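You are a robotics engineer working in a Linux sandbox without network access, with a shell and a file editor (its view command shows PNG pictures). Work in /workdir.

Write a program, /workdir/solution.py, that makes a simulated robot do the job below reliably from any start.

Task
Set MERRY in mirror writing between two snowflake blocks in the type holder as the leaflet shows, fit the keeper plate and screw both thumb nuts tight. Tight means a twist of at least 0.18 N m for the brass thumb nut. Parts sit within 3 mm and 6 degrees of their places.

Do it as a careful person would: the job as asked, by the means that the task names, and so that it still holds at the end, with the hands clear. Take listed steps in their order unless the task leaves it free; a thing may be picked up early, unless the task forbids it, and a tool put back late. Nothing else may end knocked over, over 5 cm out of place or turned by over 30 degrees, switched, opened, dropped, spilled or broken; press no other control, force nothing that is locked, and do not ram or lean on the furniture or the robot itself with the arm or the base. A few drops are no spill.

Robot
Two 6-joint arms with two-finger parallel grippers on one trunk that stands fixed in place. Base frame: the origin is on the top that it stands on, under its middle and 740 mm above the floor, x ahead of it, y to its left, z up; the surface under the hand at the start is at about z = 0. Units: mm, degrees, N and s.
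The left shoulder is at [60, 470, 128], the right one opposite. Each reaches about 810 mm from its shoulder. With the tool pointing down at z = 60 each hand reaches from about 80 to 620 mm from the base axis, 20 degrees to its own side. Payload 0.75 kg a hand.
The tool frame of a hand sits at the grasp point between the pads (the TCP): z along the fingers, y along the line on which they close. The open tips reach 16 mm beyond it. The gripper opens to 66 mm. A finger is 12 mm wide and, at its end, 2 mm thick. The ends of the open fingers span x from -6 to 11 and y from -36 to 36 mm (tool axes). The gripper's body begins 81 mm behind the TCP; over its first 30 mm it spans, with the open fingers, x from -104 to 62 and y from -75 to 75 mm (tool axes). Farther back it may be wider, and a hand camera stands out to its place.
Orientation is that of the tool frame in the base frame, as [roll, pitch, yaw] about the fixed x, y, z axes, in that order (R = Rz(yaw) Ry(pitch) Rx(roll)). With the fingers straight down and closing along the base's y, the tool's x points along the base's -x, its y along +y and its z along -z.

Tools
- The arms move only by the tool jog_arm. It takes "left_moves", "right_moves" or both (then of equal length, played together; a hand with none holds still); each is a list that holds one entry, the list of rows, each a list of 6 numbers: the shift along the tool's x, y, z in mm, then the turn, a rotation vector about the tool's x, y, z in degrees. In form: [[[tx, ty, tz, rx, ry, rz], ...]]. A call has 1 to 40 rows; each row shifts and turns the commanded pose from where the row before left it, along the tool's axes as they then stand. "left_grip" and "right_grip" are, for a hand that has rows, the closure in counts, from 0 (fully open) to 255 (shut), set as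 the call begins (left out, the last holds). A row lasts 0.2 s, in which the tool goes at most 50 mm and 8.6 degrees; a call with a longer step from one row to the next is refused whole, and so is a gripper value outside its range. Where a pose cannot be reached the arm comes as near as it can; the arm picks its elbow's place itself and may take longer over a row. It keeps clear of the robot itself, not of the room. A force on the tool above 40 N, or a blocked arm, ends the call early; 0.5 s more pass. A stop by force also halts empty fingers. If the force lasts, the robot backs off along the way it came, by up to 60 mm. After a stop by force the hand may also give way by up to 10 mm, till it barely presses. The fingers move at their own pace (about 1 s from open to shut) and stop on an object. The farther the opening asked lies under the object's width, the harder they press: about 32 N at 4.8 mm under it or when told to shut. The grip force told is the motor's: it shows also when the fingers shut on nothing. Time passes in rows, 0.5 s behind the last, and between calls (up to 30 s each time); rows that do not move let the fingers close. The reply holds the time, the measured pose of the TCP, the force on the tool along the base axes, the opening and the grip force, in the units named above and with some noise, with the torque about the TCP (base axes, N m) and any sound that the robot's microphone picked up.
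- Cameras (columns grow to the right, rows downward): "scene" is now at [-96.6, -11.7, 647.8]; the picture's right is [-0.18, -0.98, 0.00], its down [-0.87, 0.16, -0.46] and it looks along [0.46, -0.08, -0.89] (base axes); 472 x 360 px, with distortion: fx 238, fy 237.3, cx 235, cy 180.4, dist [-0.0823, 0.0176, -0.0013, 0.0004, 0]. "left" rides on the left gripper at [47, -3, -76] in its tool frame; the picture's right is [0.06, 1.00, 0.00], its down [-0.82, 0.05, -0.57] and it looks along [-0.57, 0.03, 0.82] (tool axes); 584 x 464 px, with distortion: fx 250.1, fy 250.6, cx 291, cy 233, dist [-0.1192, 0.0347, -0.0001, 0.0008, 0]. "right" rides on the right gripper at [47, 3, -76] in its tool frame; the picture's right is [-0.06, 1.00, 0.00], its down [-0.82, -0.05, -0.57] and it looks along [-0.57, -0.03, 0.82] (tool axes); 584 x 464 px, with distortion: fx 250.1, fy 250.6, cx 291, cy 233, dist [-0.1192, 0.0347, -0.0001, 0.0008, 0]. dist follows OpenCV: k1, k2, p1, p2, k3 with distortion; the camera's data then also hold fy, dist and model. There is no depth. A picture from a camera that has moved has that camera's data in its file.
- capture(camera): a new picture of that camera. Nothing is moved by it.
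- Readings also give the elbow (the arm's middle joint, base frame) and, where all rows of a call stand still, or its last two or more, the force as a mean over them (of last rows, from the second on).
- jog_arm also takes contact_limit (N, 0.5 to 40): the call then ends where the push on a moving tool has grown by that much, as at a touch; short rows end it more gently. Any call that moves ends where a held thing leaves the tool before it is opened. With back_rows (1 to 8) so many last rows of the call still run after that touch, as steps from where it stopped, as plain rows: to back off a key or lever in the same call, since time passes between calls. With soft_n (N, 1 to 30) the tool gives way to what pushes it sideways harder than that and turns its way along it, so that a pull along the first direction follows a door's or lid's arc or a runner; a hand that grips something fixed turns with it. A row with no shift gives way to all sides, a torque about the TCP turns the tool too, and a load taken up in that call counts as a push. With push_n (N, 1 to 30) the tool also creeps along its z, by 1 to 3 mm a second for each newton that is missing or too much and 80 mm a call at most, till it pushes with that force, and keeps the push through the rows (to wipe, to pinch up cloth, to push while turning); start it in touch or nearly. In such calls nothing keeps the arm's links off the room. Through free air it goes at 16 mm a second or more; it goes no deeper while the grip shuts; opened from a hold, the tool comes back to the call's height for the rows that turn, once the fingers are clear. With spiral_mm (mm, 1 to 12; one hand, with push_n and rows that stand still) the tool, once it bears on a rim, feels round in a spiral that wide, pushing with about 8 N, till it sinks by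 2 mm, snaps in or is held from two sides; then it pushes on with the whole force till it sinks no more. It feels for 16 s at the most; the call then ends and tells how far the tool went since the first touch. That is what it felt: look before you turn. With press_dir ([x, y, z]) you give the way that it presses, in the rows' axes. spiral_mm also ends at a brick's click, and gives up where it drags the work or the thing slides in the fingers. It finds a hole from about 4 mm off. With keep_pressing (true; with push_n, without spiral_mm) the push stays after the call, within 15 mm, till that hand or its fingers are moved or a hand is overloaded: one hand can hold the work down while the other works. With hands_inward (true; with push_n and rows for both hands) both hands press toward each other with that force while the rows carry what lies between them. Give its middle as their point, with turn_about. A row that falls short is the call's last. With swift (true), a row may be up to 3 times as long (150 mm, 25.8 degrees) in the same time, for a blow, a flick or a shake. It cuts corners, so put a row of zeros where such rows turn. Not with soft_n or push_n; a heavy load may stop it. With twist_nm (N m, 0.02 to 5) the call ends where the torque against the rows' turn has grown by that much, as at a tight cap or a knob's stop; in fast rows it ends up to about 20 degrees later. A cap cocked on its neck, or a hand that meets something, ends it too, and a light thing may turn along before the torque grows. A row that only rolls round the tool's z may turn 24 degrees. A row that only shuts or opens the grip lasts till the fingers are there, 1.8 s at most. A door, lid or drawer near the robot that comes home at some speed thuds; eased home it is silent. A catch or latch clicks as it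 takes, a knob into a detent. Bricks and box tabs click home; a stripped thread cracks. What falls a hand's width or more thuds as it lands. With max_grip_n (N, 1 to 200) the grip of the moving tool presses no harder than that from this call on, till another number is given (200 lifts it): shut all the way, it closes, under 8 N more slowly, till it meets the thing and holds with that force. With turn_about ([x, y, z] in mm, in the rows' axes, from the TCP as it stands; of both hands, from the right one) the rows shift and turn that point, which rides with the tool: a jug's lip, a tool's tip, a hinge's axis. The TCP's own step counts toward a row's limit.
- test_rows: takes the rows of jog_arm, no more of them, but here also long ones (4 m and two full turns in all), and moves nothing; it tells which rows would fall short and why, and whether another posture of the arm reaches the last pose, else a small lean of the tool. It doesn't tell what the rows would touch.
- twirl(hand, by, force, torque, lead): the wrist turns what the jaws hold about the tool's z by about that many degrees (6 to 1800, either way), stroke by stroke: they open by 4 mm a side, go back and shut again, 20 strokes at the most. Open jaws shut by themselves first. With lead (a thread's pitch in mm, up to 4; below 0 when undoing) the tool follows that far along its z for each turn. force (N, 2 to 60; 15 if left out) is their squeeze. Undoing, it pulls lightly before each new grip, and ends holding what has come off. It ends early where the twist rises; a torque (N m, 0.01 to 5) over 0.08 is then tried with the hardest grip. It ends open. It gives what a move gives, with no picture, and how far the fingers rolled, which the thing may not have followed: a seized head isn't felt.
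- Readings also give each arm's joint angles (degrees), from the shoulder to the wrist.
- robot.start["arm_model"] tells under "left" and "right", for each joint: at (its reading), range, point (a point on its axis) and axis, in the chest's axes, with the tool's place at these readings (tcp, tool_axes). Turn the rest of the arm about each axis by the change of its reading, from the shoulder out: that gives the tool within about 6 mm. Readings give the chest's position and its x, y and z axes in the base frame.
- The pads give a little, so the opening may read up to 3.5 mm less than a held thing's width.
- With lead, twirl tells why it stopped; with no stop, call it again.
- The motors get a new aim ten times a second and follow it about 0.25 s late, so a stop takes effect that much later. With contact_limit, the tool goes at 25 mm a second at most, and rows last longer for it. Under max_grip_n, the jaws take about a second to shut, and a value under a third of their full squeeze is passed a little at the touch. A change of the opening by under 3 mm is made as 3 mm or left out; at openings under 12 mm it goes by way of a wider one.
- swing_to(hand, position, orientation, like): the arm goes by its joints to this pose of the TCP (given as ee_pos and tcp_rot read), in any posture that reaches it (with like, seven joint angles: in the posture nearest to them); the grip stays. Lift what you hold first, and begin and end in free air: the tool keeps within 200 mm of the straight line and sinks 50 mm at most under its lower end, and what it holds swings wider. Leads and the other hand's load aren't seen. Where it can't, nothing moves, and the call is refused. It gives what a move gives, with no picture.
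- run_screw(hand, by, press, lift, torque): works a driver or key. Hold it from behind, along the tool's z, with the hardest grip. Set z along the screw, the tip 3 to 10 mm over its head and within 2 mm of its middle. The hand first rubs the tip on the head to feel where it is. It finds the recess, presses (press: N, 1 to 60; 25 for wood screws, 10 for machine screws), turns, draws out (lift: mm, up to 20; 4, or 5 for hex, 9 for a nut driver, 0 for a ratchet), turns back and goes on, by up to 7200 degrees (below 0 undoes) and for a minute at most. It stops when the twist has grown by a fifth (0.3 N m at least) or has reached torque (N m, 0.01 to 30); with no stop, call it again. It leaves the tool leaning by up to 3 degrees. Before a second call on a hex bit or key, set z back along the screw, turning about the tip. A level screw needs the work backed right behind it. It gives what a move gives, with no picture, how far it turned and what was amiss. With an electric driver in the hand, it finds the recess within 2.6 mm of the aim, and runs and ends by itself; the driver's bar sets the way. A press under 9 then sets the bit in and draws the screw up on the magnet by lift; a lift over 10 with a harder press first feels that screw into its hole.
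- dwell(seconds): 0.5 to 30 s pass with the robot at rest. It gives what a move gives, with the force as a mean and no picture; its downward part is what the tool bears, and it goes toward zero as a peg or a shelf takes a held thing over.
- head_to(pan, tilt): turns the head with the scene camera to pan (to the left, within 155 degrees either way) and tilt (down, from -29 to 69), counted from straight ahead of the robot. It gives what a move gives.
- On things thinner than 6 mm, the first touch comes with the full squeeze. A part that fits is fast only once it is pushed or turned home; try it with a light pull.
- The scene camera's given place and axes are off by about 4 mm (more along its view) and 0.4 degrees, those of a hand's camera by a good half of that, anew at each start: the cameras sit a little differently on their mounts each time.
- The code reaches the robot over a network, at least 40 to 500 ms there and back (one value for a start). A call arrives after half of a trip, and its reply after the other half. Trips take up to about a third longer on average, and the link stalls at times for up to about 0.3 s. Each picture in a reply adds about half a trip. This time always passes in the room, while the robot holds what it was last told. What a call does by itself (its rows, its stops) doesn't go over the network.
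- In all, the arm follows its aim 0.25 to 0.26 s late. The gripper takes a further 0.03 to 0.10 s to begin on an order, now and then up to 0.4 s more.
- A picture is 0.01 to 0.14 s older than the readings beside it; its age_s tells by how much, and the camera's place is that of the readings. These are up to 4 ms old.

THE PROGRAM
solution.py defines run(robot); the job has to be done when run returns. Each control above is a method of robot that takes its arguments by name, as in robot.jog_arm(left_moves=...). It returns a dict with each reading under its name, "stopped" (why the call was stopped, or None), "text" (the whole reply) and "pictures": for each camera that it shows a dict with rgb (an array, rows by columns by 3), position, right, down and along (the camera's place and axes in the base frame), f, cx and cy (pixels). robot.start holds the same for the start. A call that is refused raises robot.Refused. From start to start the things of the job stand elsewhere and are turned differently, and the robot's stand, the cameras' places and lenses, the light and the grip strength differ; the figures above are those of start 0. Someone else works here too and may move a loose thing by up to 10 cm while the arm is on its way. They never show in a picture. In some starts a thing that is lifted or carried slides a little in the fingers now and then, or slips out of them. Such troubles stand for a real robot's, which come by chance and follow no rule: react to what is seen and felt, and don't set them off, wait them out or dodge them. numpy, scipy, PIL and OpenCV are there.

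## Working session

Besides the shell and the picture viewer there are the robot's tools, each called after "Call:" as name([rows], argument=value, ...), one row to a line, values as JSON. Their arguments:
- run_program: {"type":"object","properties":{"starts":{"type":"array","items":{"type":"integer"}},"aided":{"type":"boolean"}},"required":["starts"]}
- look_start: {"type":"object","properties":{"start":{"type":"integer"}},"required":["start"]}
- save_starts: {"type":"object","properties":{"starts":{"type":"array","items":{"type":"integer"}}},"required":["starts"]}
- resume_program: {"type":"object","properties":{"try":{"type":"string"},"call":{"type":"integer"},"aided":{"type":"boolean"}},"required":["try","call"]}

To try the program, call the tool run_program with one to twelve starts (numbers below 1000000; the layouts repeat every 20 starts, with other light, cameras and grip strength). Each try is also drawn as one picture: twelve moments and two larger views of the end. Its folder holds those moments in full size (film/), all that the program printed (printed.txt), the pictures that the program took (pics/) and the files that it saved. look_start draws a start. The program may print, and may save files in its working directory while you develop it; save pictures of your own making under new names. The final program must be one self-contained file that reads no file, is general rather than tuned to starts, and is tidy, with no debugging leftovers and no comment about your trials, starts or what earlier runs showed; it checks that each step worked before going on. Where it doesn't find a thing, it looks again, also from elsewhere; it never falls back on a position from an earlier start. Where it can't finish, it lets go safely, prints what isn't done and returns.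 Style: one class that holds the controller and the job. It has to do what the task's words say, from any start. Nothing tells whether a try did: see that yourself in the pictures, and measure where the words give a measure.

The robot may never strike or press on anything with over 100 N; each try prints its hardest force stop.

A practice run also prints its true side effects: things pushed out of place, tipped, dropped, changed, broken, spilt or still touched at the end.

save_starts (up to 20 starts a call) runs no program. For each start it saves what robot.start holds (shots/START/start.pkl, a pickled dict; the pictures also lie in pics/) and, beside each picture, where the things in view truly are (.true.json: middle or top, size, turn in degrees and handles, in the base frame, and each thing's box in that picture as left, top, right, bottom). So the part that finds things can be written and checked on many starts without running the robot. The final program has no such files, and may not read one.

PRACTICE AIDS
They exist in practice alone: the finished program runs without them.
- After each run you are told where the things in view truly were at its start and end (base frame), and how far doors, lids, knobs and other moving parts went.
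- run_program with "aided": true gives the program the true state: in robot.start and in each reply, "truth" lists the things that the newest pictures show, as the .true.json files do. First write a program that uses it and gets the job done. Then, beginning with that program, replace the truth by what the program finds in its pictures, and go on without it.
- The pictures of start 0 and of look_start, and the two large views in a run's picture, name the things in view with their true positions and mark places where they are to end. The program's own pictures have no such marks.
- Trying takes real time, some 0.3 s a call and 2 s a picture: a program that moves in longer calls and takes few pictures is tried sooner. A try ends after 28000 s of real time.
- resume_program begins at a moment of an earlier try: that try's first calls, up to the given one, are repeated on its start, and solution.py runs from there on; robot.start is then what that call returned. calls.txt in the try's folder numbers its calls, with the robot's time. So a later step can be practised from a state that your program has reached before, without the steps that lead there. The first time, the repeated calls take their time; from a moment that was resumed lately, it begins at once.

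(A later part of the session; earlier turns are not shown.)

```bash
cd /workdir && cat src/d_arm.py
```

```text
    # ------------------------------------------------------------------ the arms

    def new_arm(self, name, share):
        start = self.robot.start
        model = start["arm_model"][name]
        used = [i for i, (low, high) in enumerate(model["range"]) if high > low]
        chest, home = frame(start["chest position"]), frame(model["tcp"])
        chest[:3, :3] = np.transpose(start["chest axes"])
        home[:3, :3] = Rotation.from_matrix(np.transpose(model["tool_axes"])).as_matrix()
        axes = np.array(model["axis"])[used] @ chest[:3, :3].T
        arm = SimpleNamespace(name=name, share=share, used=used, home=chest @ home, rest=np.array(model["at"])[used],
                              axes=axes / np.linalg.norm(axes, axis=1, keepdims=True),
                              points=placed(chest, np.array(model["point"])[used]),
                              limits=np.array(model["range"])[used].T, bias=np.zeros(6), fixed=False,
                              side=np.sign(model["point"][0][1]), parked=False, shut=False, load=None,
                              spin=np.sign(axes[5] @ (chest @ home)[:3, 2]))
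        self.read(arm, start)
        self.relax(arm)
        told = self.forward(arm, arm.joints)[0]
        arm.mount = arm.told_mount = np.linalg.inv(told) @ self.view_of(start["pictures"][name]).pose
        return arm

    @staticmethod
    def forward(arm, joints):
        """The tool's pose in the base frame, and how it moves per degree of each joint."""
        link, axes, points = np.eye(4), [], []
        for axis, point, turn in zip(arm.axes, arm.points, joints - arm.rest):
            axes.append(link[:3, :3] @ axis)
            points.append(placed(link, point))
            link = link @ frame(point, axis * turn) @ frame(-point)
        pose = link @ arm.home
        return pose, np.hstack([np.radians(np.cross(axes, pose[:3, 3] - points)), axes]).T

    def inverse(self, arm, pose, joints):
        """The joint angles, near the given ones, for a tool pose in the base frame, or None."""
        for _ in range(40):
            now, slopes = self.forward(arm, joints)
            step = np.linalg.lstsq(slopes, offset(now, pose), rcond=None)[0]
            joints = joints + step * min(1, 15 / (np.abs(step).max() + 1e-9))
            if np.abs(step).max() < 1e-3:
                return joints if np.abs(offset(now, pose)).max() < 0.1 else None
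        return None

    def read(self, arm, reply):
        pose = frame(reply[arm.name + "_ee_pos"])
        pose[:3, :3] = Rotation.from_euler("xyz", reply[arm.name + "_tcp_rot"], degrees=True).as_matrix()
        told = np.array(reply[arm.name + "_joint angles"])[arm.used]
        joints = self.inverse(arm, pose, told)
        arm.joints = told if joints is None else joints
        arm.gap = reply[arm.name + "_finger_gap"]

    def tool(self, arm):
        """Where the tool truly is: the joints as read, corrected by the camera's last fix."""
        return np.linalg.inv(self.board) @ self.forward(arm, arm.joints + arm.bias)[0]

    def joints_for(self, arm, pose):
        """The joint readings at which the tool has this pose, or None where that is out of reach."""
        goal = self.board @ pose
        shoulder = goal[:2, 3] - arm.points[0, :2]
        home = arm.home[:2, 3] - arm.points[0, :2]
        swing = np.degrees(np.arctan2(*shoulder[::-1]) - np.arctan2(*home[::-1])) * arm.axes[0, 2]
        seed = np.array([arm.rest[0] + swing, 25, 75, 0, 80, 0])
        seed[5] = wrapped(yaw_of(goal @ np.linalg.inv(self.forward(arm, seed)[0])) * arm.axes[5, 2])
        joints = self.inverse(arm, goal, seed)
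        if joints is None:
            return None
        joints = wrapped(joints - arm.bias)
        return joints if ((joints > arm.limits[0]) & (joints < arm.limits[1])).all() else None

    def reaches(self, arm, pose):
        """Whether the arm has this pose well away from its joints' ends and from a stretched elbow or wrist."""
        joints = self.joints_for(arm, pose)
        return (joints is not None and joints[2] > 15 and joints[4] > 12
                and np.abs(joints - arm.limits).min() > 4)

    def slack(self, arm, joints):
        """Half the play that friction leaves in each joint; the shoulder's grows with the reach."""
        reach = np.linalg.norm(self.forward(arm, joints)[0][:2, 3] - arm.points[0, :2])
        return SLACK + SLACK_PER_MM * reach

    def command_for(self, arm, joints, lead):
        return self.forward(arm, joints + lead - SAG * self.slack(arm, joints))[0]

    def jog(self, arm, commands, **options):
        """Send the command through these poses of the base frame, as rows of the tool's motion."""
        rows = []
        for goal in commands:
            start, change = arm.command, offset(arm.command, goal)
            count = int(max(np.linalg.norm(change[:3]) / 45, np.linalg.norm(change[3:]) / 8)) + 1
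            for share in np.arange(1, count + 1) / count:
                after = nudged(start, share * change[:3], share * change[3:])
                rows.append(offset(np.eye(4), np.linalg.inv(arm.command) @ after).round(6).tolist())
                arm.command = after
        rows.append([0.0] * 6)
        for first in range(0, len(rows), 40):
            reply = self.robot.jog_arm(**{arm.name + "_moves": [rows[first:first + 40]]}, **options)
            self.read(arm, reply)
            if reply["stopped"]:
                self.relax(arm)
                raise RuntimeError(reply["stopped"])

    def relax(self, arm):
        """Take the command to be where the arm is, as after a motion that the robot ended itself."""
        arm.lead = np.zeros(6)
        arm.command = self.command_for(arm, arm.joints, arm.lead)

    def move(self, arm, pose, pace=25.0):
        """Go straight to a pose, easing in and out; pace is the mean mm per row.

        The command leads each joint by its slack, so that all joints start and turn back together.
        """
        goal = self.joints_for(arm, pose)
        if goal is None:
            raise RuntimeError(f"the {arm.name} arm cannot reach {np.round(pose[:3, 3])}")
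        start, end = (self.forward(arm, joints)[0][:3, 3] for joints in (arm.joints, goal))
        count = int(max(np.linalg.norm(end - start) / pace, np.abs(goal - arm.joints).max() / 5)) + 1
        arm.command = self.command_for(arm, arm.joints, arm.lead)
        last, commands = arm.joints, []
        for share in (1 - np.cos(np.arange(1, count + 1) * np.pi / count)) / 2:
            joints = arm.joints + share * (goal - arm.joints)
            between = self.forward(arm, joints)[0]
            between[:3, 3] = start + share * (end - start)
            straight = self.inverse(arm, between, joints)
            joints = joints if straight is None else straight
            slack = self.slack(arm, joints)
            moving = np.abs(joints - last) > 0.15 * slack
            arm.lead = np.where(moving, np.sign(joints - last) * slack, arm.lead)
            last = np.where(moving, joints, last)
            commands.append(self.command_for(arm, last, arm.lead))
        self.jog(arm, commands)

    def nudge(self, arm, shift, turn=(0, 0, 0)):
        """Shift the tool by some millimetres, allowing for the joints that will stick.

        The robot follows a turn of its command only in steps, so exact moves are made without one.
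        """
        shift, turn = (self.board[:3, :3] @ way for way in (shift, turn))
        before, slack = arm.joints, self.slack(arm, arm.joints)
        slopes = self.forward(arm, before)[1]

        def leads(step):
            return arm.lead + np.linalg.solve(slopes, np.r_[step, turn])

        def misfit(step):
            moved = leads(step) - arm.lead - STICK * (np.clip(leads(step), -slack, slack) - arm.lead)
            return np.r_[(slopes[:3] @ moved - shift) * (1, 1, 0.4), 0.07 * (step - shift)]

        step = least_squares(misfit, shift).x
        lead = leads(step)
        self.jog(arm, [nudged(arm.command, step, turn)])
        moved = arm.joints - before
        slid = (np.abs(moved) > 0.1 + 0.2 * slack) & (moved * lead > 0)
        arm.lead = np.where(slid, np.sign(moved) * slack, np.clip(lead - moved, -slack, slack))

    def steer(self, arm, pose, tolerance=None):
        """Nudge the tool onto a near pose; with a tolerance for each freedom, until it is met."""
        for _ in range(1 if tolerance is None else 6):
            error = offset(self.tool(arm), pose)
            if tolerance is None:
                self.nudge(arm, error[:3])
            elif (np.abs(error) < tolerance).all():
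                break
            else:
                self.nudge(arm, error[:3], error[3:] * (np.abs(error) > tolerance)[3:])

    def travel(self, arm, pose):
        """Go to a pose over the top of all that stands on the board, with the other arm out of the way."""
        for other in self.arms:
            if other is not arm and arm.parked and not other.parked:
                self.park(other)
        arm.parked = False
        for point in (self.tool(arm), pose):
            if point[2, 3] < TRAVEL_Z - 5:
                self.move(arm, nudged(point, (0, 0, TRAVEL_Z - point[2, 3])))
        self.move(arm, pose)

    def park(self, arm):
        self.travel(arm, np.linalg.inv(self.board) @ downward((300, arm.side * 450, 200), 0))
        arm.parked = True

    def roll(self, arm, angle, step=15.0, **options):
        """Turn the last joint alone; gives whether it was stopped, and the twist that it then exerts."""
        count = int(abs(angle) / step) + 1
        rows = [[0.0] * 5 + [angle / count]] * count + [[0.0] * 6] * 4
        reply = self.robot.jog_arm(**{arm.name + "_moves": [rows]}, **options)
        self.read(arm, reply)
        arm.command = arm.command @ frame(turn=(0, 0, angle))
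        if reply["stopped"]:
            self.relax(arm)
        return bool(reply["stopped"]), reply[arm.name + "_wrist_torque"][2]

    def set_gap(self, arm, gap):
        arm.shut = gap == 0
        self.jog(arm, [], **{arm.name + "_grip": round(255 * (1 - gap / FULL_GAP))})

    def learn(self, arm, tool):
        """Share out what a fix shows between the board's place and the offsets of the arm's joints."""
        read, slopes = self.forward(arm, arm.joints + self.errors[arm.share])
        seen = self.board @ tool
        effect = np.zeros((6, len(self.errors)))
        effect[:, arm.share], effect[:3, :3] = slopes, -np.eye(3)
        effect[:, 3] = -np.r_[np.radians(np.cross((0, 0, 1), seen[:3, 3] - self.board[:3, 3])), 0, 0, 1]
        gain = self.doubt @ effect.T @ np.linalg.inv(effect @ self.doubt @ effect.T + np.diag(FLEX ** 2))
        step = gain @ offset(read, seen)
        self.errors += step
        self.doubt -= gain @ effect @ self.doubt
        self.board = nudged(self.board, step[:3], (0, 0, step[3]))
        joints = self.inverse(arm, self.board @ tool, arm.joints)
        arm.bias, arm.fixed = self.errors[arm.share].copy() if joints is None else joints - arm.joints, True

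    def look(self, arm):
        """Take a picture with the hand's camera and correct the arm's pose by it.

        Where the mat's grid is too faint, more pictures are averaged.
        """
        shots = []
        for count in (1, 3):
            shots += [self.robot.capture(camera=arm.name)["pictures"][arm.name] for _ in range(count)]
            view = self.view_of({**shots[-1], "rgb": np.mean([shot["rgb"] for shot in shots], axis=0)})
            guess = view.pose = self.tool(arm) @ arm.mount
            self.hide_fingers(view, arm)
            view.fixed = self.fix_on_grid(view, wide=not arm.fixed)
            if view.fixed:
                self.learn(arm, view.pose @ np.linalg.inv(arm.mount))
                break
            view.pose = guess
        view.tool = self.tool(arm)
        return view
```

```bash
cd /workdir && cat src/b_vision.py
```

```text
    # ------------------------------------------------------------------ pictures

    def view_of(self, picture):
        """A picture with its lens, and its camera's pose in the base frame as the robot gives it."""
        pose = frame(picture["position"])
        axes = np.c_[picture["right"], picture["down"], picture["along"]]
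        pose[:3, :3] = Rotation.from_matrix(axes).as_matrix()
        rgb = picture["rgb"].astype(np.float32)
        lens = np.array([[picture["f"], 0, picture["cx"]],
                         [0, picture["fy"], picture["cy"]], [0, 0, 1]])
        view = SimpleNamespace(rgb=rgb, lens=lens, bend=np.array(picture["dist"], float), pose=pose,
                               hidden=np.zeros(rgb.shape[:2], np.uint8))
        soft = cv2.GaussianBlur(rgb, (0, 0), 0.7)
        view.red = cv2.GaussianBlur((rgb[..., 0] / 255) ** 2.2, (0, 0), 0.8)
        view.warmth = (soft[..., 0] - soft[..., 2]) / (soft[..., 0] + soft[..., 2] + 20)
        view.colours = np.dstack([soft / 255, view.warmth])
        logs = np.log(cv2.GaussianBlur(rgb, (0, 0), 1.2) + 4)
        view.tint, view.light = logs @ np.float32([1, -1.6, 0.6]), logs.mean(axis=2)
        yellow = 0.35 * view.warmth - view.tint
        view.brass = np.clip((yellow - np.percentile(yellow, 70) - 0.08) / 0.2, 0, 1).astype(np.float32)
        return view

    @staticmethod
    def pixels(view, points):
        """Where points show in the picture; those beside or behind the camera land far outside."""
        local = (points - view.pose[:3, 3]) @ view.pose[:3, :3]
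        depth = np.maximum(local[..., 2], 1e-3)
        x, y = np.clip(local[..., 0] / depth, -9, 9), np.clip(local[..., 1] / depth, -9, 9)
        k1, k2, p1, p2, k3 = view.bend
        r = x * x + y * y
        gain = 1 + r * (k1 + r * (k2 + r * k3))
        bent = np.stack([x * gain + 2 * p1 * x * y + p2 * (r + 2 * x * x),
                         y * gain + 2 * p2 * x * y + p1 * (r + 2 * y * y)], axis=-1)
        return bent * np.diag(view.lens)[:2] + view.lens[:2, 2]

    @staticmethod
    def rays(view, pixels):
        """The directions, in the camera's frame, in which these pixels look."""
        flat = cv2.undistortPointsIter(np.asarray(pixels, float).reshape(-1, 1, 2), view.lens,
                                       view.bend, None, None, (3, 20, 1e-6)).reshape(-1, 2)
        return np.c_[flat, np.ones(len(flat))]

    @staticmethod
    def landing(camera, rays, z):
        """The (x, y) at which a camera's rays meet the level z."""
        ways = rays @ camera[:3, :3].T
        return camera[:2, 3] + ways[:, :2] * ((z - camera[2, 3]) / np.minimum(ways[:, 2:], -1e-3))

    @staticmethod
    def shows(view, pixels):
        """Which pixels lie in the picture and not behind a finger."""
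        rows, columns = view.hidden.shape
        u, v = np.moveaxis(np.clip(pixels, 0, (columns - 1, rows - 1)).astype(int), -1, 0)
        return (u > 2) & (u < columns - 3) & (v > 2) & (v < rows - 3) & (view.hidden[v, u] == 0)

    def from_above(self, view, channel, grid, z):
        """A channel of the picture on a level grid of points, and where it can be trusted."""
        pixels = self.pixels(view, np.dstack([grid, np.full(grid.shape[:2], z)])).astype(np.float32)
        steep = np.linalg.norm(grid - view.pose[:2, 3], axis=-1) < 1.5 * (view.pose[2, 3] - z)
        return cv2.remap(channel, pixels, None, cv2.INTER_LINEAR), self.shows(view, pixels) & steep

    def hide_fingers(self, view, arm):
        tool = view.pose @ np.linalg.inv(arm.mount)
        for side in (-1, 1):
            rings = [[(x + way * (WIDENS * back + 0.5), side * (arm.gap / 2 + y), TIP_Z + 0.5 - back)
                      for x, way in zip(TIP_X, (-1, 1)) for y in (0, 2 + THICKENS * back)]
                     for back in range(0, 71, 10)]
            pixels = self.pixels(view, placed(tool, rings)).round().astype(np.int32)
            for lower, upper in zip(pixels, pixels[1:]):
                cv2.fillConvexPoly(view.hidden, cv2.convexHull(np.vstack([lower, upper])), 1)

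    def fit_edges(self, view, pose, edges, spread, reaches, shiny=False):
        """Pull a pose onto edges that are brighter to the left of their tangents, seen from the camera.

        On a shiny thing any change of colour will do. Gives the pose and the share of the edge
        points in view that lie on such an edge.
        """
        anchor = pose
        for reach in reaches:
            seen = self.shows(view, self.pixels(view, placed(pose, edges[0])))
            if seen.sum() < 12:
                return pose, 0.0
            points, tangents = edges[0][seen], edges[1][seen]
            starts = self.pixels(view, placed(pose, points))
            along = self.pixels(view, placed(pose, points + 0.1 * tangents)) - starts
            normals = along[:, ::-1] * (1, -1) / np.linalg.norm(along, axis=1, keepdims=True)
            steps = np.arange(-reach - 1, reach + 1.1, 0.5)
            samples = (starts[:, None] + steps[:, None] * normals[:, None]).astype(np.float32)
            profile = cv2.remap(view.colours if shiny else view.red, samples, None, cv2.INTER_CUBIC,
                                borderMode=cv2.BORDER_REPLICATE)
            if shiny:
                rise, least = np.linalg.norm(profile[:, 2:] - profile[:, :-2], axis=-1), 0.03
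            elif reach > 4:
                profile = np.log(np.abs(profile) + 0.003)
                rise, least = profile[:, 2:] - profile[:, :-2], 0.08
            else:
                rise, least = profile[:, 2:] - profile[:, :-2], 0.08 * (profile.mean(axis=1) + 0.01)
            best = 1 + (rise * (1 - 0.4 * (steps[1:-1] / reach) ** 2))[:, 1:-1].argmax(axis=1)
            before, peak, after = (rise[np.arange(len(best)), best + i] for i in (-1, 0, 1))
            between = (before - after) / np.minimum(2 * (before - 2 * peak + after), -1e-6)
            found = starts + normals * (steps[best + 1] + 0.5 * np.clip(between, -1, 1))[:, None]
            sharp = peak > least
            if sharp.sum() < 12:
                return pose, 0.0

            def misfit(trial):
                return ((self.pixels(view, placed(trial, points)) - found) * normals).sum(axis=1)[sharp]

            pose = settle(pose, misfit, spread, reach / 8, anchor)
        return pose, np.sum(1 / (1 + misfit(pose) ** 2)) / len(points)

    def fit_mount(self, arm, view):
        """How the camera really sits on its hand, by the open fingers' outlines, and how well they show."""
        points, tangents = [], []
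        for side in (-1, 1):
            y = side * FULL_GAP / 2
            corners = np.array([(TIP_X[0] - 30 * WIDENS, y, TIP_Z - 30), (TIP_X[0], y, TIP_Z),
                                (TIP_X[1], y, TIP_Z),
                                (TIP_X[1] + 30 * WIDENS, y + side * 30 * THICKENS, TIP_Z - 30)])
            for start, end, count in zip(corners, corners[1:], (14, 7, 14)):
                points.append(np.linspace(start, end, count + 2)[1:-1])
                tangents.append(np.tile(side * (end - start) / np.linalg.norm(end - start), (count, 1)))
        view.pose = arm.told_mount
        tool, share = self.fit_edges(view, np.eye(4), (np.vstack(points), np.vstack(tangents)),
                                     (5, 5, 5, 0, 0, 0), (14, 6, 3, 2))
        return np.linalg.inv(tool) @ arm.told_mount, share

    # ------------------------------------------------------------------ the board

    @staticmethod
    def mat_mask(view, expected, share):
        """The pixels with the mat's green; at least that share of the expected ones is mat."""
        lit = view.light > np.percentile(view.light[expected], 60) - 1.1
        tints = view.tint[expected & lit]
        level = np.median(tints[tints < np.percentile(tints, 50 * share) + 0.07])
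        mask = lit & (view.tint < level + 0.06) & (view.hidden == 0)
        warmth = cv2.GaussianBlur(view.warmth, (0, 0), 1.5)
        mask = (mask & (np.abs(warmth - np.median(warmth[mask & expected])) < 0.12)).astype(np.uint8)
        mask = cv2.morphologyEx(mask, cv2.MORPH_CLOSE, np.ones((3, 3), np.uint8))
        return cv2.morphologyEx(mask, cv2.MORPH_OPEN, np.ones((5, 5), np.uint8))

    def find_board(self, view):
        """The board's pose in the base frame from the scene camera, or None."""
        grid = plane((0, -700), (800, 700), 2.0)
        mask = self.mat_mask(view, np.ones(view.tint.shape, bool), 0.06)
        mask = cv2.morphologyEx(self.from_above(view, mask, grid, MAT_Z)[0], cv2.MORPH_CLOSE,
                                np.ones((9, 9), np.uint8))
        count, labels, stats, _ = cv2.connectedComponentsWithStats(mask)
        if count < 2:
            return None
        points = grid[labels == 1 + stats[1:, cv2.CC_STAT_AREA].argmax()]
        best = None
        for yaw in np.arange(-45, 45, 0.25):
            turned = points[::5] @ upright(0, 0, 0, yaw)[:2, :2]
            low, high = np.percentile(turned, (0.5, 99.5), axis=0)
            if best is None or np.prod(high - low) < np.prod(best[0]):
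                best = high - low, upright(0, 0, 0, yaw) @ upright(*(low + high) / 2, 0)
        return best[1] if np.abs(best[0] - 2 * MAT_HALF).max() < 40 else None

    def grid_lines(self, view, ridges, reach, margin):
        """Measure each cell side of the mat's grid: a ray to it, the axis across it, its precision in mm."""
        lines = []
        steps = np.arange(-reach, reach + 0.1, 0.25)
        for axis, (across, along) in enumerate((np.eye(3)[:2], np.eye(3)[1::-1])):
            cells = GRID_ORIGIN + plane((-180, -340), (180, 340), GRID_PITCH).reshape(-1, 2)
            middles = np.c_[cells, np.full(len(cells), MAT_Z)] + along * GRID_PITCH / 2
            pixels = self.pixels(view, middles)
            wide, long = (self.pixels(view, middles + way) - pixels for way in (across, along))
            length = np.linalg.norm(long, axis=1) + 1e-9
            width = np.abs(wide[:, 0] * long[:, 1] - wide[:, 1] * long[:, 0]) / length
            seen = self.shows(view, pixels) & (width > 0.45) & (outside(middles, MAT_HALF) < margin)
            if seen.sum() < 10:
                return None
            middles, width, length = middles[seen], width[seen], length[seen]
            runs = np.arange(-8.5, 8.6, 0.5)
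            samples = self.pixels(view, middles[:, None, None] + steps[:, None, None] * across
                                  + runs[:, None] * along).astype(np.float32)
            values = cv2.remap(ridges, samples.reshape(len(middles), -1, 2), None, cv2.INTER_LINEAR)
            values, usable = np.moveaxis(values.reshape(*samples.shape[:3], 2), -1, 0)
            profile = values.sum(axis=2) / np.sqrt(np.maximum(usable.sum(axis=2), 1))
            index, best = np.arange(len(middles)), 1 + profile[:, 1:-1].argmax(axis=1)
            before, peak, after = (profile[index, best + i] for i in (-1, 0, 1))
            between = np.clip((before - after) / np.minimum(2 * (before - 2 * peak + after), -1e-6), -1, 1)
            cover = usable[index, best]
            points = (middles + (steps[best] + 0.25 * between)[:, None] * across
                      + (cover @ runs / np.maximum(cover.sum(axis=1), 1))[:, None] * along)
            signal = peak * np.sqrt(length / 6)
            good = (signal > 2.5) & (cover.mean(axis=1) > 0.35) & (peak >= np.maximum(before, after))
            lines.append(np.c_[(points - view.pose[:3, 3]) @ view.pose[:3, :3], np.full(len(good), axis),
                               np.maximum(signal, 1), width][good])
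        lines = np.vstack(lines)
        if len(lines) < 25:
            return None
        signal = np.minimum(lines[:, 4], 1.3 * np.median(lines[:, 4]))
        return lines[:, :3], lines[:, 3].astype(int), np.hypot(0.12, 1.0 / signal) / lines[:, 5]

    def fix_on_grid(self, view, wide):
        """Correct the view's pose by the mat's grid; wide, where it may be far off. True if it holds."""
        samples = plane((4, 4), np.array(view.tint.shape[::-1]) - 4, 6).reshape(-1, 2).astype(int)
        samples = samples[self.shows(view, samples)]
        sample_rays, (u, v) = self.rays(view, samples), samples.T

        def on_mat(camera):
            low, high = (self.landing(camera, sample_rays, z) for z in (MAT_Z, RIM_Z))
            return ((outside(low, MAT_HALF) < 0) & (outside(low, HOLDER_HALF) > 0)
                    & (outside(high, HOLDER_HALF) > 0))

        def across(camera):
            return (self.landing(camera, rays, MAT_Z) - GRID_ORIGIN)[np.arange(len(axis)), axis]

        def misfit(camera):
            return wrapped(across(camera), GRID_PITCH) / precision

        def in_phase(camera):
            waves = np.exp(2j * np.pi * across(camera) / GRID_PITCH) / precision ** 2
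            sums = np.array([waves[axis == i].sum() for i in (0, 1)])
            return np.abs(sums).sum(), nudged(camera, (*-np.angle(sums) * GRID_PITCH / 2 / np.pi, 0))

        def refined(camera, scales):
            for scale in scales:
                camera = settle(camera, misfit, (5, 5, 5, 2, 2, 2), scale)
            return np.abs(misfit(camera)) < 2.5, camera

        guess, expected = view.pose, np.zeros(view.tint.shape, bool)
        expected[v, u] = on_mat(view.pose)
        if expected.sum() < 200:
            return False
        view.mat = self.mat_mask(view, expected, 0.4)
        even = ndimage.gaussian_gradient_magnitude(view.light, 2.0) < 0.025
        inner = cv2.erode(view.mat * even, np.ones((7, 7), np.uint8))
        if inner.sum() < 3000:
            return False
        ridges = -ndimage.gaussian_laplace(np.sqrt(view.rgb.mean(axis=2) + 30), 1.2)
        ridges = np.dstack([np.clip(ridges / (1.48 * np.median(np.abs(ridges[inner > 0]))), -12, 12) * inner, inner])
        turns, lifts = (np.arange(-6, 6.1, 2), (-12, -4, 4, 12)) if wide else ((0,), (0,))
        for reach in (GRID_PITCH / 2, 2.5):
            lines = self.grid_lines(view, ridges.astype(np.float32), reach, 30 if wide else -12)
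            if lines is None:
                return False
            rays, axis, precision = lines
            if reach > 2.5:
                guesses = sorted((in_phase(nudged(view.pose, (0, 0, lift), (a, b, c))) for lift in lifts
                                  for a in turns for b in turns for c in turns), key=lambda fit: -fit[0])
                close, view.pose = max((refined(camera, (12, 4)) for _, camera in guesses[:6]),
                                       key=lambda fit: fit[0].sum())
            else:
                close, view.pose = refined(view.pose, (5, 2))
        view.quality = min(close[axis == i].sum() for i in (0, 1)), close.mean(), np.median(np.abs(misfit(view.pose)))
        if min(close[axis == i].sum() for i in (0, 1)) < 10 or close.mean() < 0.65:
            return False
        bright = view.light[v, u] > np.median(view.light[view.mat > 0]) - 0.5
        votes = np.where(view.mat[v, u] > 0, 1, -1 * bright)
        cells = [nudged(view.pose, (*cell, 0)) for cell in plane((-40, -40), (40, 40), GRID_PITCH).reshape(-1, 2)]
        scores = [votes[on_mat(camera)].sum() - (1 if wide else 15) * np.linalg.norm(camera[:2, 3] - guess[:2, 3])
                  for camera in cells]
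        view.votes = np.argsort(scores)[::-1][:2], np.sort(scores)[::-1][:2]
        view.pose = cells[np.argmax(scores)]
        return True

    # ------------------------------------------------------------------ the parts

    @staticmethod
    def glyph_field(kind):
        """Distances to a glyph's outline, below zero inside, every 0.1 mm over 40 x 40 mm."""
        if kind == SNOWFLAKE:
            arm = [([(0, 0), (0, 7.2)], 1.15), ([(-1.7, 6.1), (0, 4.5), (1.7, 6.1)], 0.8)]
            strokes = [(np.array(points) @ upright(0, 0, 0, yaw)[:2, :2], radius)
                       for points, radius in arm for yaw in range(0, 360, 60)]
        else:
            strokes = [(np.array(points, float), 1.55) for points in STROKES[kind]]
        face = plane((-20, -20), (20, 20), 0.1)[..., ::-1] * (-1, 1)
        field = np.full(face.shape[:2], np.inf)
        for points, radius in strokes:
            for start, way in zip(points, np.diff(points, axis=0)):
                share = np.clip((face - start) @ way / (way @ way), 0, 1)[..., None]
                field = np.minimum(field, np.linalg.norm(face - start - share * way, axis=-1) - radius)
        return field.astype(np.float32)

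    def to_glyph(self, kind, points):
        cells = ((points[..., ::-1] + 20) * 10).astype(np.float32)
        return cv2.remap(self.fields[kind], cells, None, cv2.INTER_LINEAR, borderMode=cv2.BORDER_REPLICATE)

    def fit_part(self, view, kind, pose, spread, face_only=False):
        """Fit a drawing of a part to the picture; gives its pose and how well it explains it.

        Of a block among other things, only the face is compared. One picture cannot place a fallen nut,
        so that is left where it was examined, and only the fingers' gap tells whether it is held.
        """
        def distances(trial, rays):
            camera = np.linalg.inv(trial) @ view.pose
            foot, top = self.landing(camera, rays, 0.0), self.landing(camera, rays, 1.0)

            def at(*levels):
                return foot + np.array(levels)[:, None, None] * (top - foot)

            glyph = self.to_glyph(kind, at(FACE_TOP, (FACE_TOP + GLYPH_TOP) / 2, GLYPH_TOP)).min(axis=0)
            if face_only:
                return glyph, outside(at(FACE_TOP)[0], BODY_HALF)
            return glyph, np.minimum(outside(at(*np.linspace(FOOT_TOP, FACE_TOP, 7)), BODY_HALF).min(axis=0),
                                     outside(at(0, FOOT_TOP / 2, FOOT_TOP), FOOT_HALF).min(axis=0))

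        if kind == FALLEN_NUT:
            return pose, 1.0
        if kind in self.edges:
            return self.fit_edges(view, pose, self.edges[kind], spread, (8, 4, 2), shiny=kind == NUT)
        anchor, score = pose, 0.0
        size = np.linalg.norm(placed(pose, (0, 0, FACE_TOP)) - view.pose[:3, 3]) / view.lens[0, 0]
        box = [(*corner, z) for corner in rectangle(FOOT_HALF + 4) for z in (0, GLYPH_TOP)]
        for blur in (2.2 * size + 0.3, 1.7 * size):
            corners = np.clip(self.pixels(view, placed(pose, box)), 0, view.tint.shape[::-1])
            pixels = plane(corners.min(axis=0), corners.max(axis=0), 1).reshape(-1, 2).astype(int)
            pixels = pixels[self.shows(view, pixels)]
            if not 100 < len(pixels) < 40000:
                return pose, 0.0
            rays = self.rays(view, pixels)
            near = distances(pose, rays)[1] < (-0.5 if face_only else 2.5)
            if near.sum() * size ** 2 < 150:
                return pose, 0.0
            rays, seen = rays[near], view.warmth[pixels[near, 1], pixels[near, 0]]

            def drawing(trial):
                glyph, wood = (0.5 - 0.5 * np.tanh(d / blur) for d in distances(trial, rays))
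                layers = [glyph, 1 - glyph] if face_only else [glyph, wood * (1 - glyph), (1 - wood) * (1 - glyph)]
                return np.column_stack(layers)

            for _ in range(2):
                shades = np.linalg.lstsq(drawing(pose), seen, rcond=None)[0]
                contrast = shades[1] - shades[0]
                if contrast < 0.1:
                    return pose, 0.0
                pose = settle(pose, lambda trial: drawing(trial) @ shades - seen, spread, 0.2 * contrast, anchor, 3)
            score = 1 - np.mean((drawing(pose) @ shades - seen) ** 2) / seen.var()
        return pose, score

    def find_blocks(self, view, middle, reach, z=MAT_Z):
        """The upright blocks that stand at height z, on the mat or in the holder, within reach of a point."""
        grid = plane(np.subtract(middle, reach + 11), np.add(middle, reach + 11), 1.0)
        warmth, trusted = self.from_above(view, view.warmth, grid, z + GLYPH_TOP - 1)
        disc = np.linalg.norm(plane((-10, -10), (10, 10), 1.0), axis=-1) <= 10.5
        spots = np.argwhere(disc) - 10
        mean, square = (cv2.filter2D(a, -1, disc / disc.sum()) for a in (warmth, warmth ** 2))
        cells = np.argwhere(ndimage.binary_erosion(trusted, disc) & (square - mean ** 2 > 0.07 ** 2))
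        if not len(cells):
            return []
        labels = [(kind, yaw) for kind in self.fields for yaw in range(-180, 180, 6)]
        drawings = np.array([np.tanh(self.to_glyph(kind, (spots @ upright(0, 0, 0, yaw)[:2, :2])[None])[0])
                             for kind, yaw in labels])
        patches = warmth[cells[:, :1] + spots[:, 0], cells[:, 1:] + spots[:, 1]]
        for rows in (drawings, patches):
            rows -= rows.mean(axis=1, keepdims=True)
            rows /= np.linalg.norm(rows, axis=1, keepdims=True)
        matches = patches @ drawings.T
        best, blocks = matches.max(axis=1), []
        while best.max() > 0.62:
            top = best.argmax()
            close = np.flatnonzero(np.abs(cells - cells[top]).max(axis=1) <= 3)
            scores = matches[close].max(axis=0)
            fits, tried = [], []
            for index in np.argsort(-scores):
                kind, yaw = labels[index]
                if scores[index] < best[top] - 0.15 or len(tried) == 4:
                    break
                period = 180 if kind in (SNOWFLAKE, "N") else 360
                if any(kind == other and abs(wrapped(yaw - turn, period)) < 25 for other, turn in tried):
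                    continue
                tried.append((kind, yaw))
                x, y = grid[tuple(cells[close[matches[close, index].argmax()]])]
                pose, score = self.fit_part(view, kind, upright(x, y, z, yaw), (2, 2, 0, 0, 0, 6), z > MAT_Z)
                fits.append(SimpleNamespace(kind=kind, pose=pose, score=score))
            block = max(fits, key=lambda fit: fit.score)
            if block.score > 0.72:
                blocks.append(block)
            best[np.linalg.norm(cells - cells[top], axis=1) < (17 if block.score > 0.72 else 8)] = 0
        return blocks

    def fit_brass(self, views, pose, spread, blurs):
        """Fit a nut's outline, in any attitude, to the brass in some pictures; gives its pose and how well it fits."""
        def distances(trial):
            x, y, z = np.moveaxis(placed(np.linalg.inv(trial), samples), -1, 0)
            radius = np.hypot(x, y)
            head = np.maximum(radius - NUT_FLATS, COLLAR_HEIGHT - z)
            collar = np.maximum(radius - COLLAR_RADIUS, -z)
            return np.maximum(np.minimum(head, collar), z - NUT_HEIGHT).min(axis=0)

        def drawing(trial):
            return 0.5 - 0.5 * np.tanh(distances(trial) / blur)

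        anchor, patch = pose, plane((-24, -24), (24, 24), 1.5).reshape(-1, 2)
        for blur in blurs:
            samples, seen = [], []
            for view in views:
                points = placed(pose, NUT_HEAD) + patch @ view.pose[:3, :2].T
                points = points[self.shows(view, self.pixels(view, points))]
                ways = points - view.pose[:3, 3]
                ways /= np.linalg.norm(ways, axis=1, keepdims=True)
                samples.append(points + np.arange(-20, 20.1, 1.25)[:, None, None] * ways)
                seen.append(ndimage.map_coordinates(view.brass, self.pixels(view, points).T[::-1], order=1))
            samples, seen = np.hstack(samples), np.hstack(seen)
            pose = settle(pose, lambda trial: drawing(trial) - seen, spread, 1.0, anchor)
        drawn, seen = drawing(pose), seen * (distances(pose) < 5)
        return pose, 2 * drawn @ seen / max(drawn @ drawn + seen @ seen, 100)

    def find_nuts(self, view, middle, reach):
        """The nuts that stand on the mat within reach of a point; any other brass off the studs is a fallen nut."""
        level = MAT_Z + NUT_HEIGHT
        grid = plane(np.subtract(middle, reach + 16), np.add(middle, reach + 16), 1.0)
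        colours, trusted = self.from_above(view, view.colours, grid, level)
        brass = ndimage.gaussian_filter(self.from_above(view, view.brass, grid, level)[0] * trusted, 7)
        slopes = np.stack(np.gradient(cv2.GaussianBlur(colours, (0, 0), 0.6), axis=(0, 1)), axis=-1)
        rings, nuts = np.zeros(trusted.shape), []
        for x, y in polygon(1, 24):
            across, along = (np.linalg.norm(slopes @ np.float32(way), axis=-1) for way in ((x, y), (y, -x)))
            edge = np.clip((across - 1.5 * along) / 0.03, 0, 1) * trusted
            rings += ndimage.shift(edge, (-NUT_RADIUS * x, -NUT_RADIUS * y), order=1) / 24
        for place, half in FIXTURES:
            rings[outside(grid - place, half) < 22] = 0
        while rings.max() > 0.45:
            spot = grid[np.unravel_index(rings.argmax(), rings.shape)]
            (pose, score), (_, on_its_head) = (
                self.fit_edges(view, upright(*spot, MAT_Z), edges, (2, 2, 0, 0, 0, 0), (4, 3, 2), shiny=True)
                for edges in (self.edges[NUT], self.head_down))
            self.say("ring", spot, score, on_its_head)
            rings[np.linalg.norm(grid - spot, axis=-1) < (22 if score > 0.6 else 3)] = 0
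            if score > max(0.6, on_its_head - 0.05):
                nuts.append(SimpleNamespace(kind=NUT, pose=pose))
        whole = ndimage.distance_transform_edt(np.pad(trusted, 1))[1:-1, 1:-1] > 12
        for spot in grid[(brass == ndimage.maximum_filter(brass, 15)) & (brass > 0.3) & whole]:
            ray = (np.r_[spot, level] - view.pose[:3, 3]) @ view.pose[:3, :3]
            on_stud = np.linalg.norm(np.abs(self.landing(view.pose, ray[None], 38)) - (0, STUD_Y)) < 9
            if not on_stud and all(np.linalg.norm(spot - nut.pose[:2, 3]) > 20 for nut in nuts):
                nuts.append(SimpleNamespace(kind=FALLEN_NUT, pose=upright(*spot, MAT_Z)))
        return nuts

    def fit_fallen_nut(self, views, pose):
        """The pose of a nut in any attitude from pictures of several sides, and how well it fits.

        Of poses that look alike, the one that lies squarely on one of the board's levels is taken.
        """
        def merit(fit):
            hovers = np.abs(nut_bottom(fit[0]) - np.array([MAT_Z, RIM_Z, *(top for *_, top in SET_LINE)])).min()
            return fit[1] - 0.004 * hovers - 0.012 * abs(np.sin(np.radians(2 * lean_of(fit[0]))))

        head = placed(self.fit_brass(views, pose, (20, 20, 20, 0, 0, 0), (6, 4, 2))[0], NUT_HEAD)
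        attitudes = [(0, 0), (0, 180), *product(range(0, 360, 60), (60, 120))]
        self.last_fits = [self.fit_brass(views, nut_pose(head, *attitude), (5, 5, 5, 40, 40, 0), (2, 0.8))
                    for attitude in attitudes]
        return max(self.last_fits, key=merit)

    def find_plates(self, view, middle, reach):
        """The plate, if it lies on its rests or on the mat within reach of a point."""
        grid = plane(np.subtract(middle, reach + 135), np.add(middle, reach + 135), 3.0)
        stencil = plane((-135, -135), (135, 135), 3.0)
        fits = []
        for z in (REST_Z, MAT_Z):
            red, trusted = self.from_above(view, view.red, grid, z + PLATE_THICK)
            cool = self.from_above(view, view.warmth, grid, z + PLATE_THICK)[0] < 0.13
            bright = red > 1.9 * np.median(view.red[view.mat > 0])
            votes = (np.where(bright & cool, 1, -1) * trusted).astype(np.float32)
            best = (0, None)
            for yaw in range(-90, 90, 2):
                local = stencil @ upright(0, 0, 0, yaw)[:2, :2]
                rim = outside(local, PLATE_HALF)
                drawing = np.where((rim < 0) & (outside(local, WINDOW_HALF) > 0), 1, -1) * (rim < 6)
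                match = cv2.filter2D(votes, -1, drawing / np.abs(drawing).sum(), borderType=cv2.BORDER_CONSTANT)
                if match.max() > best[0]:
                    best = match.max(), upright(*grid[np.unravel_index(match.argmax(), match.shape)], z, yaw)
            if best[0] > 0.4:
                fits.append(self.fit_part(view, PLATE, best[1], (4, 4, 4, 1, 1, 2)))
        pose, score = max(fits, key=lambda fit: fit[1], default=(None, 0))
        return [SimpleNamespace(kind=PLATE, pose=pose, score=score)] if score > 0.7 else []
```

```bash
cd /workdir && sed -n 1,280p src/e_job.py
```

```text
    # ------------------------------------------------------------------ getting ready

    def calibrate(self, arm):
        """Find the camera's place on its hand, from a picture of the fingers against the bare table."""
        best = 0.0
        self.set_gap(arm, FULL_GAP)
        for x, y, z, yaw in ((280, 460, 150, 0), (300, 490, 180, 20), (330, 440, 160, 60), (260, 420, 220, -20)):
            self.move(arm, np.linalg.inv(self.board) @ downward((x, arm.side * y, z), arm.side * yaw))
            mount, share = self.fit_mount(arm, self.view_of(self.robot.capture(camera=arm.name)["pictures"][arm.name]))
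            self.say("calibrate", arm.name, share, offset(arm.told_mount, mount)[:3])
            if share > best:
                arm.mount, best = mount, share
            if best > 0.92:
                break
        if best < 0.6:
            raise RuntimeError(f"the {arm.name} camera does not show its fingers")

    def get_ready(self):
        """Put both hands aside, calibrate their cameras, and find the board and the plate, which may be in the way."""
        for arm in self.arms:
            self.park(arm)
            self.calibrate(arm)
        for pan, tilt in ((0, 62), (-12, 55), (12, 68), (0, 48)):
            self.robot.head_to(pan=pan, tilt=tilt)
            board = self.find_board(self.view_of(self.robot.capture(camera="scene")["pictures"]["scene"]))
            if board is not None:
                self.board = board
                return self.search(PLATE)
        raise RuntimeError("the board is not in sight")

    # ------------------------------------------------------------------ loose parts

    @staticmethod
    def on_holder(part):
        return outside(part.pose[:2, 3], HOLDER_HALF) < 8

    def note_parts(self, view, kind, middle, reach):
        """Bring the list of loose parts up to date with those like this kind that lie around a point."""
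        find = {PLATE: self.find_plates, NUT: self.find_nuts, FALLEN_NUT: self.find_nuts}.get(kind, self.find_blocks)
        seen = [part for part in find(view, middle, reach)
                if part.kind in (PLATE, FALLEN_NUT) or not self.on_holder(part)]
        self.loose = seen + [old for old in self.loose if all(apart(old.pose, new.pose) > 18 for new in seen)]
        return seen

    def survey(self, kind, place):
        """Look from above for parts like this kind around a place on the mat."""
        x, y = np.clip(place, (-60, -250), (60, 250))
        arm = self.left if y > 0 else self.right
        self.set_gap(arm, FULL_GAP)
        self.travel(arm, downward((x, y + arm.side * 55, 170 if kind == PLATE else 140), arm.side * 90, 20))
        view = self.look(arm)
        if view.fixed:
            self.note_parts(view, kind, (x, y), 125)

    def search(self, kind):
        """A loose part of this kind, a fallen one first; if none is known, the mat is looked over place by place."""
        first = {PLATE: (60, -105), NUT: (0, -215)}.get(kind, (0, 215))
        places = sorted(plane((-60, -250), (60, 250), (120, 100)).reshape(-1, 2),
                        key=lambda place: np.linalg.norm(place - first))
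        for place in (None, first, *places):
            if place is not None:
                self.survey(kind, place)
            found = [part for part in self.loose if part.kind == kind or (part.kind, kind) == (FALLEN_NUT, NUT)]
            if found:
                return min(found, key=lambda part: (part.kind != FALLEN_NUT, apart(part.pose, np.eye(4))))
        raise RuntimeError(f"the {kind} is not in sight")

    def forget(self, part):
        self.loose = [other for other in self.loose if other is not part]

    def sight(self, arm, part, reach):
        """Look again at a part that the hand is about to take, and at what lies within reach of it."""
        view = self.look(arm)
        self.forget(part)
        if part.kind in (PLATE, FALLEN_NUT) or self.on_holder(part):
            pose, score = self.fit_part(view, part.kind, part.pose, (4, 4, 3, 1, 1, 2), face_only=True)
            seen = [SimpleNamespace(kind=part.kind, pose=pose)] if score > 0.7 else []
        else:
            seen = self.note_parts(view, part.kind, part.pose[:2, 3], reach)
        for new in seen:
            if new.kind == SNOWFLAKE and abs(yaw_of(np.linalg.inv(part.pose) @ new.pose)) > 90:
                new.pose = new.pose @ upright(0, 0, 0, 180)
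            if (new.kind == part.kind and apart(part.pose, new.pose) < 8
                    and abs(yaw_of(np.linalg.inv(part.pose) @ new.pose)) < 10):
                return new
        raise RuntimeError(f"the {part.kind} is no longer where it was seen")

    @staticmethod
    def grip_at(yaw, tilt, height):
        """The tool in a part's frame, with the pads on its middle and the fingertips at this height."""
        grip = downward((0, 0, 0), yaw, tilt)
        lowest, pad = placed(grip, [(TIP_X[int(tilt < 0)], 0, TIP_Z), (np.mean(TIP_X), 0, TIP_Z - 6 - max(-height, 0) / 2)])
        return nudged(grip, (-pad[0], -pad[1], height - lowest[2]))

    def grips(self, arm, part):
        """The grips with which an arm can fit a part, and then all that will lift it; the best come first."""
        ahead = arm.side * 90
        if part.kind == NUT:
            fitting = [downward((0, 0, TIP_Z + 3), ahead + turn) for turn in (0, 45, -45, 90, -90, 135, -135, 180)]
            return fitting, fitting
        if part.kind == PLATE:
            ground = RIM_Z + 0.5 if self.on_holder(part) else MAT_Z
            height = max(-9.0, ground + 1 - part.pose[2, 3])
            return [self.grip_at(ahead, tilt, height) for tilt in (15, 22, 0)], []
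        return ([self.grip_at(ahead, tilt, FOOT_TOP + 2.5) for tilt in (20, 12)],
                [self.grip_at(ahead + turn, tilt, FOOT_TOP + 2.5) for tilt in (20, 10, 0) for turn in (0, 180, 90, -90)])

    def clearance(self, part, points):
        """The least level distance from some points to what else stands on the board and is as high."""
        halves = {PLATE: PLATE_HALF, NUT: (NUT_RADIUS, NUT_RADIUS), FALLEN_NUT: (NUT_RADIUS, NUT_RADIUS)}
        things = [(other.pose, halves.get(other.kind, BODY_HALF), np.inf) for other in self.loose if other is not part]
        things += [(upright(*middle, 0), half, RIM_Z + 1) for middle, half in FIXTURES]
        if part.kind == FALLEN_NUT:
            things += [(upright(*middle, 0), half, top + 1) for middle, half, top in SET_LINE]
        return min(outside(placed(np.linalg.inv(upright(*pose[:3, 3], yaw_of(pose))), points), half)
                   .min(where=points[:, 2] < top, initial=np.inf) for pose, half, top in things)

    def finger_room(self, part, tool):
        """How far the fingers, opened for a part, stay from all else."""
        gap = OPENINGS[part.kind]
        fingers = placed(tool, [(x, side * (gap / 2 + y), TIP_Z - 12) for x in (-4, 3, 11)
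                                for side in (-1, 1) for y in (0, 8)])
        fingers[:, 2] = placed(tool, [(x, 0, TIP_Z) for x in TIP_X])[:, 2].min()
        return self.clearance(part, fingers)

    def can_go(self, arm, tool):
        """Whether the arm well reaches this pose and the way up from it, clear of the leaflet and the trunk."""
        hand = placed(tool, HAND)
        return ((hand[:, 0] < LEAFLET_X + LEAFLET_LEAN * hand[:, 2] - 6).all()
                and np.linalg.norm(placed(self.board, hand)[:, :2], axis=1).min() > TRUNK_RADIUS
                and all(self.reaches(arm, nudged(tool, (0, -arm.side * 10, up))) for up in (0, 55)))

    def has_room(self, arm, part, tool, spare=3.0):
        """Whether the arm can go to this pose, with the hand clear of all but the part."""
        hand = placed(tool, HAND)
        return (self.finger_room(part, tool) > spare
                and self.clearance(part, hand[hand[:, 2] < STUD_TOP + 5] * (1, 1, 0)) > 18 and self.can_go(arm, tool))

    def free_spots(self, part, room=34, step=10):
        """The places on the mat with this much room around them, from the nearest to a part on."""
        spots = [upright(*spot, MAT_Z) for spot in plane((-110, -280), (110, 280), step).reshape(-1, 2)]
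        return (spot for spot in sorted(spots, key=lambda spot: apart(spot, part.pose))
                if self.clearance(part, spot[None, :3, 3]) > room)

    def plan_shift(self, arm, part):
        """An arm, its grip and a free spot to bring a part to, so that this arm can fit it from there."""
        fitting = self.grips(arm, part)[0][0]
        for hand in sorted(self.arms, key=lambda hand: hand is not arm):
            for grip in self.grips(hand, part)[1]:
                if self.has_room(hand, part, part.pose @ grip):
                    for spot in self.free_spots(part):
                        if self.has_room(arm, part, spot @ fitting) and self.has_room(hand, part, spot @ grip):
                            return hand, grip, spot
        self.forget(part)
        raise RuntimeError(f"there is no room to grip the {part.kind}")

    def take(self, arm, part, grip, back):
        """Grip a part and measure how it sits in the hand; back is where it may be put down."""
        self.set_gap(arm, OPENINGS[part.kind])
        self.travel(arm, nudged(part.pose @ grip, (0, 0, 50)))
        part = self.sight(arm, part, 70)
        if self.finger_room(part, part.pose @ grip) < 0:
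            raise RuntimeError(f"something is in the way beside the {part.kind}")
        self.move(arm, nudged(part.pose @ grip, (0, 0, 22)))
        part = self.sight(arm, part, 12)
        self.forget(part)
        self.move(arm, nudged(part.pose @ grip, (0, 0, 4)), 10)
        self.steer(arm, part.pose @ grip)
        self.set_gap(arm, 0)
        view = self.look(arm)
        spread = (2, 2, 1 if part.kind in (PLATE, NUT) else 0, 0, 0, 3)
        pose, score = self.fit_part(view, part.kind, part.pose, spread, self.on_holder(part))
        self.say("grip", part.kind, arm.gap, view.fixed, score, offset(view.tool, pose @ grip))
        if score < 0.6 or not self.grips_width(arm, part.kind):
            raise RuntimeError(f"the fingers have missed the {part.kind}")
        held = np.linalg.inv(view.tool) @ pose
        arm.load = SimpleNamespace(kind=part.kind, held=held, face=held, back=back)
        arm.load.face = self.face_in_hand(arm, view)

    @staticmethod
    def grips_width(arm, kind):
        return GAPS[kind][0] < arm.gap < GAPS[kind][1]

    def face_in_hand(self, arm, view):
        """The pose, in the tool's frame, in which the held part's upper face is seen."""
        spread = {PLATE: (2, 2, 3, 2, 1, 1), NUT: (1, 1, 3, 1, 1, 0)}.get(arm.load.kind, (1, 2, 3, 0, 0, 1))
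        best = 0.0, None
        for aside, slide in product((0, -2.5, 2.5), (0, 3, 6, 9)):
            guess = nudged(view.tool @ frame((aside, 0, 0)) @ arm.load.face, (0, 0, -slide))
            pose, score = self.fit_part(view, arm.load.kind, guess, spread, True)
            best = max(best, (score, pose), key=lambda fit: fit[0])
            if score > 0.75:
                break
        self.say("   face", arm.gap, view.fixed, best[0], slide, None if best[1] is None else offset(view.tool @ arm.load.face, best[1]))
        if best[0] < 0.55 or not self.grips_width(arm, arm.load.kind):
            raise RuntimeError(f"the {arm.load.kind} has slipped")
        return np.linalg.inv(view.tool) @ best[1]

    def check_hold(self, arm):
        """Look how the part now sits in the hand; gives its pose."""
        load = arm.load
        face = self.face_in_hand(arm, self.look(arm))
        load.held, load.face = face @ np.linalg.inv(load.face) @ load.held, face
        return self.tool(arm) @ load.held

    @staticmethod
    def holding(arm, pose):
        """The tool's pose that puts the held part at this pose."""
        return pose @ np.linalg.inv(arm.load.held)

    def release(self, arm):
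        self.set_gap(arm, OPENINGS[arm.load.kind])
        arm.load = None

    def put_down(self, arm, check=True):
        """Stand the held part on the place that was kept for it."""
        load = arm.load
        self.travel(arm, self.holding(arm, nudged(load.back, (0, 0, 26))))
        if check:
            self.check_hold(arm)
        self.move(arm, self.holding(arm, nudged(load.back, (0, 0, 4))), 10)
        self.steer(arm, self.holding(arm, load.back))
        self.release(arm)
        self.loose.append(SimpleNamespace(kind=load.kind, pose=load.back))

    def shift(self, arm, part):
        """Move a part to a free spot on the mat from which this arm can fit it."""
        hand, grip, spot = self.plan_shift(arm, part)
        self.say("shift", part.kind, hand.name, offset(np.eye(4), part.pose), spot[:2, 3])
        self.take(hand, part, grip, spot)
        self.put_down(hand)

    def examine(self, nut):
        """Look at a fallen nut from three sides, and find how it lies."""
        views, above = [], nudged(upright(*nut.pose[:2, 3], 0), (0, 0, TRAVEL_Z + 10))
        for arm in sorted(self.arms, key=lambda arm: -arm.side * above[1, 3]):
            for turn in (0, 90, -90, 180, 45, -45, 135, -135):
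                tool = above @ downward((0, 0, 0), arm.side * 90 + turn) @ frame((45, 0, 0))
                if len(views) < 3 and self.can_go(arm, tool):
                    self.set_gap(arm, FULL_GAP)
                    self.travel(arm, tool)
                    views += [view for view in [self.look(arm)] if view.fixed]
        nut.pose, score = self.fit_fallen_nut(views, nut.pose) if len(views) > 1 else (nut.pose, 0)
        self.say("examine", len(views), score, placed(nut.pose, (0, 0, 7.5)), lean_of(nut.pose), nut_bottom(nut.pose))
        if score < 0.8:
            self.forget(nut)
            raise RuntimeError("the fallen thumb nut cannot be made out")
        nut.pose[2, 3] += max(MAT_Z - nut_bottom(nut.pose), 0)

    def turning_grips(self, pose):
        """The tool's poses on a fallen nut, the best first, each with the tilt that brings the nut nearest to upright.

        Those without a tilt only serve to lay it in a better place.
        """
        lean, heading = lean_of(pose), np.degrees(np.arctan2(pose[1, 2], pose[0, 2]))
        head, bottom = placed(pose, NUT_HEAD), nut_bottom(pose)
        if lean > 155:
            ways = [(yaw, *TILTS) for yaw in range(0, 360, 20)]
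        else:
            ways = [(heading, tilt, max(tilt - lean, TILTS[1])) for tilt in (TILTS[0], 25, 17) if lean > 25]
        ways += [(heading + turn, 0, 0) for turn in range(0, 360, 90 if 25 < lean < 155 else 10)]
        for aside, depth, (yaw, tilt, last_tilt) in product((0, 2.5, -2.5), (9, 5, 2, 0), ways):
            grip = self.grip_at(yaw, tilt, max(head[2] - bottom - depth, 1.5))
            yield upright(*head[:2], bottom) @ grip @ frame((aside, 0, 0)), last_tilt

    def place_for(self, arm, nut, grip, tilt):
        """Where an arm can leave a fallen nut with its hand at this tilt, so that it can be gripped again, or None."""
        spots = (spot for spot in self.free_spots(nut, 45, 27.5) if spot[0, 3] < 40)
        for spot, turn in product(spots, (0, 45, -45, 90, -90, 135, -135, 180)):
            back = spot @ self.grip_at(arm.side * 90 + turn, tilt, 0) @ np.linalg.inv(grip)
            tips = placed(back @ grip, [(x, 0, TIP_Z) for x in TIP_X])[:, 2].min()
            back[2, 3] += MAT_Z - min(nut_bottom(back), tips - 1)
            again = next(self.turning_grips(back))[0]
            if self.has_room(arm, nut, back @ grip) and any(self.has_room(hand, nut, again) for hand in self.arms):
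                return back
        return None

    def plan_turn(self, nut):
        """An arm, its grip on a fallen nut, and the pose on the mat to leave the nut in."""
```

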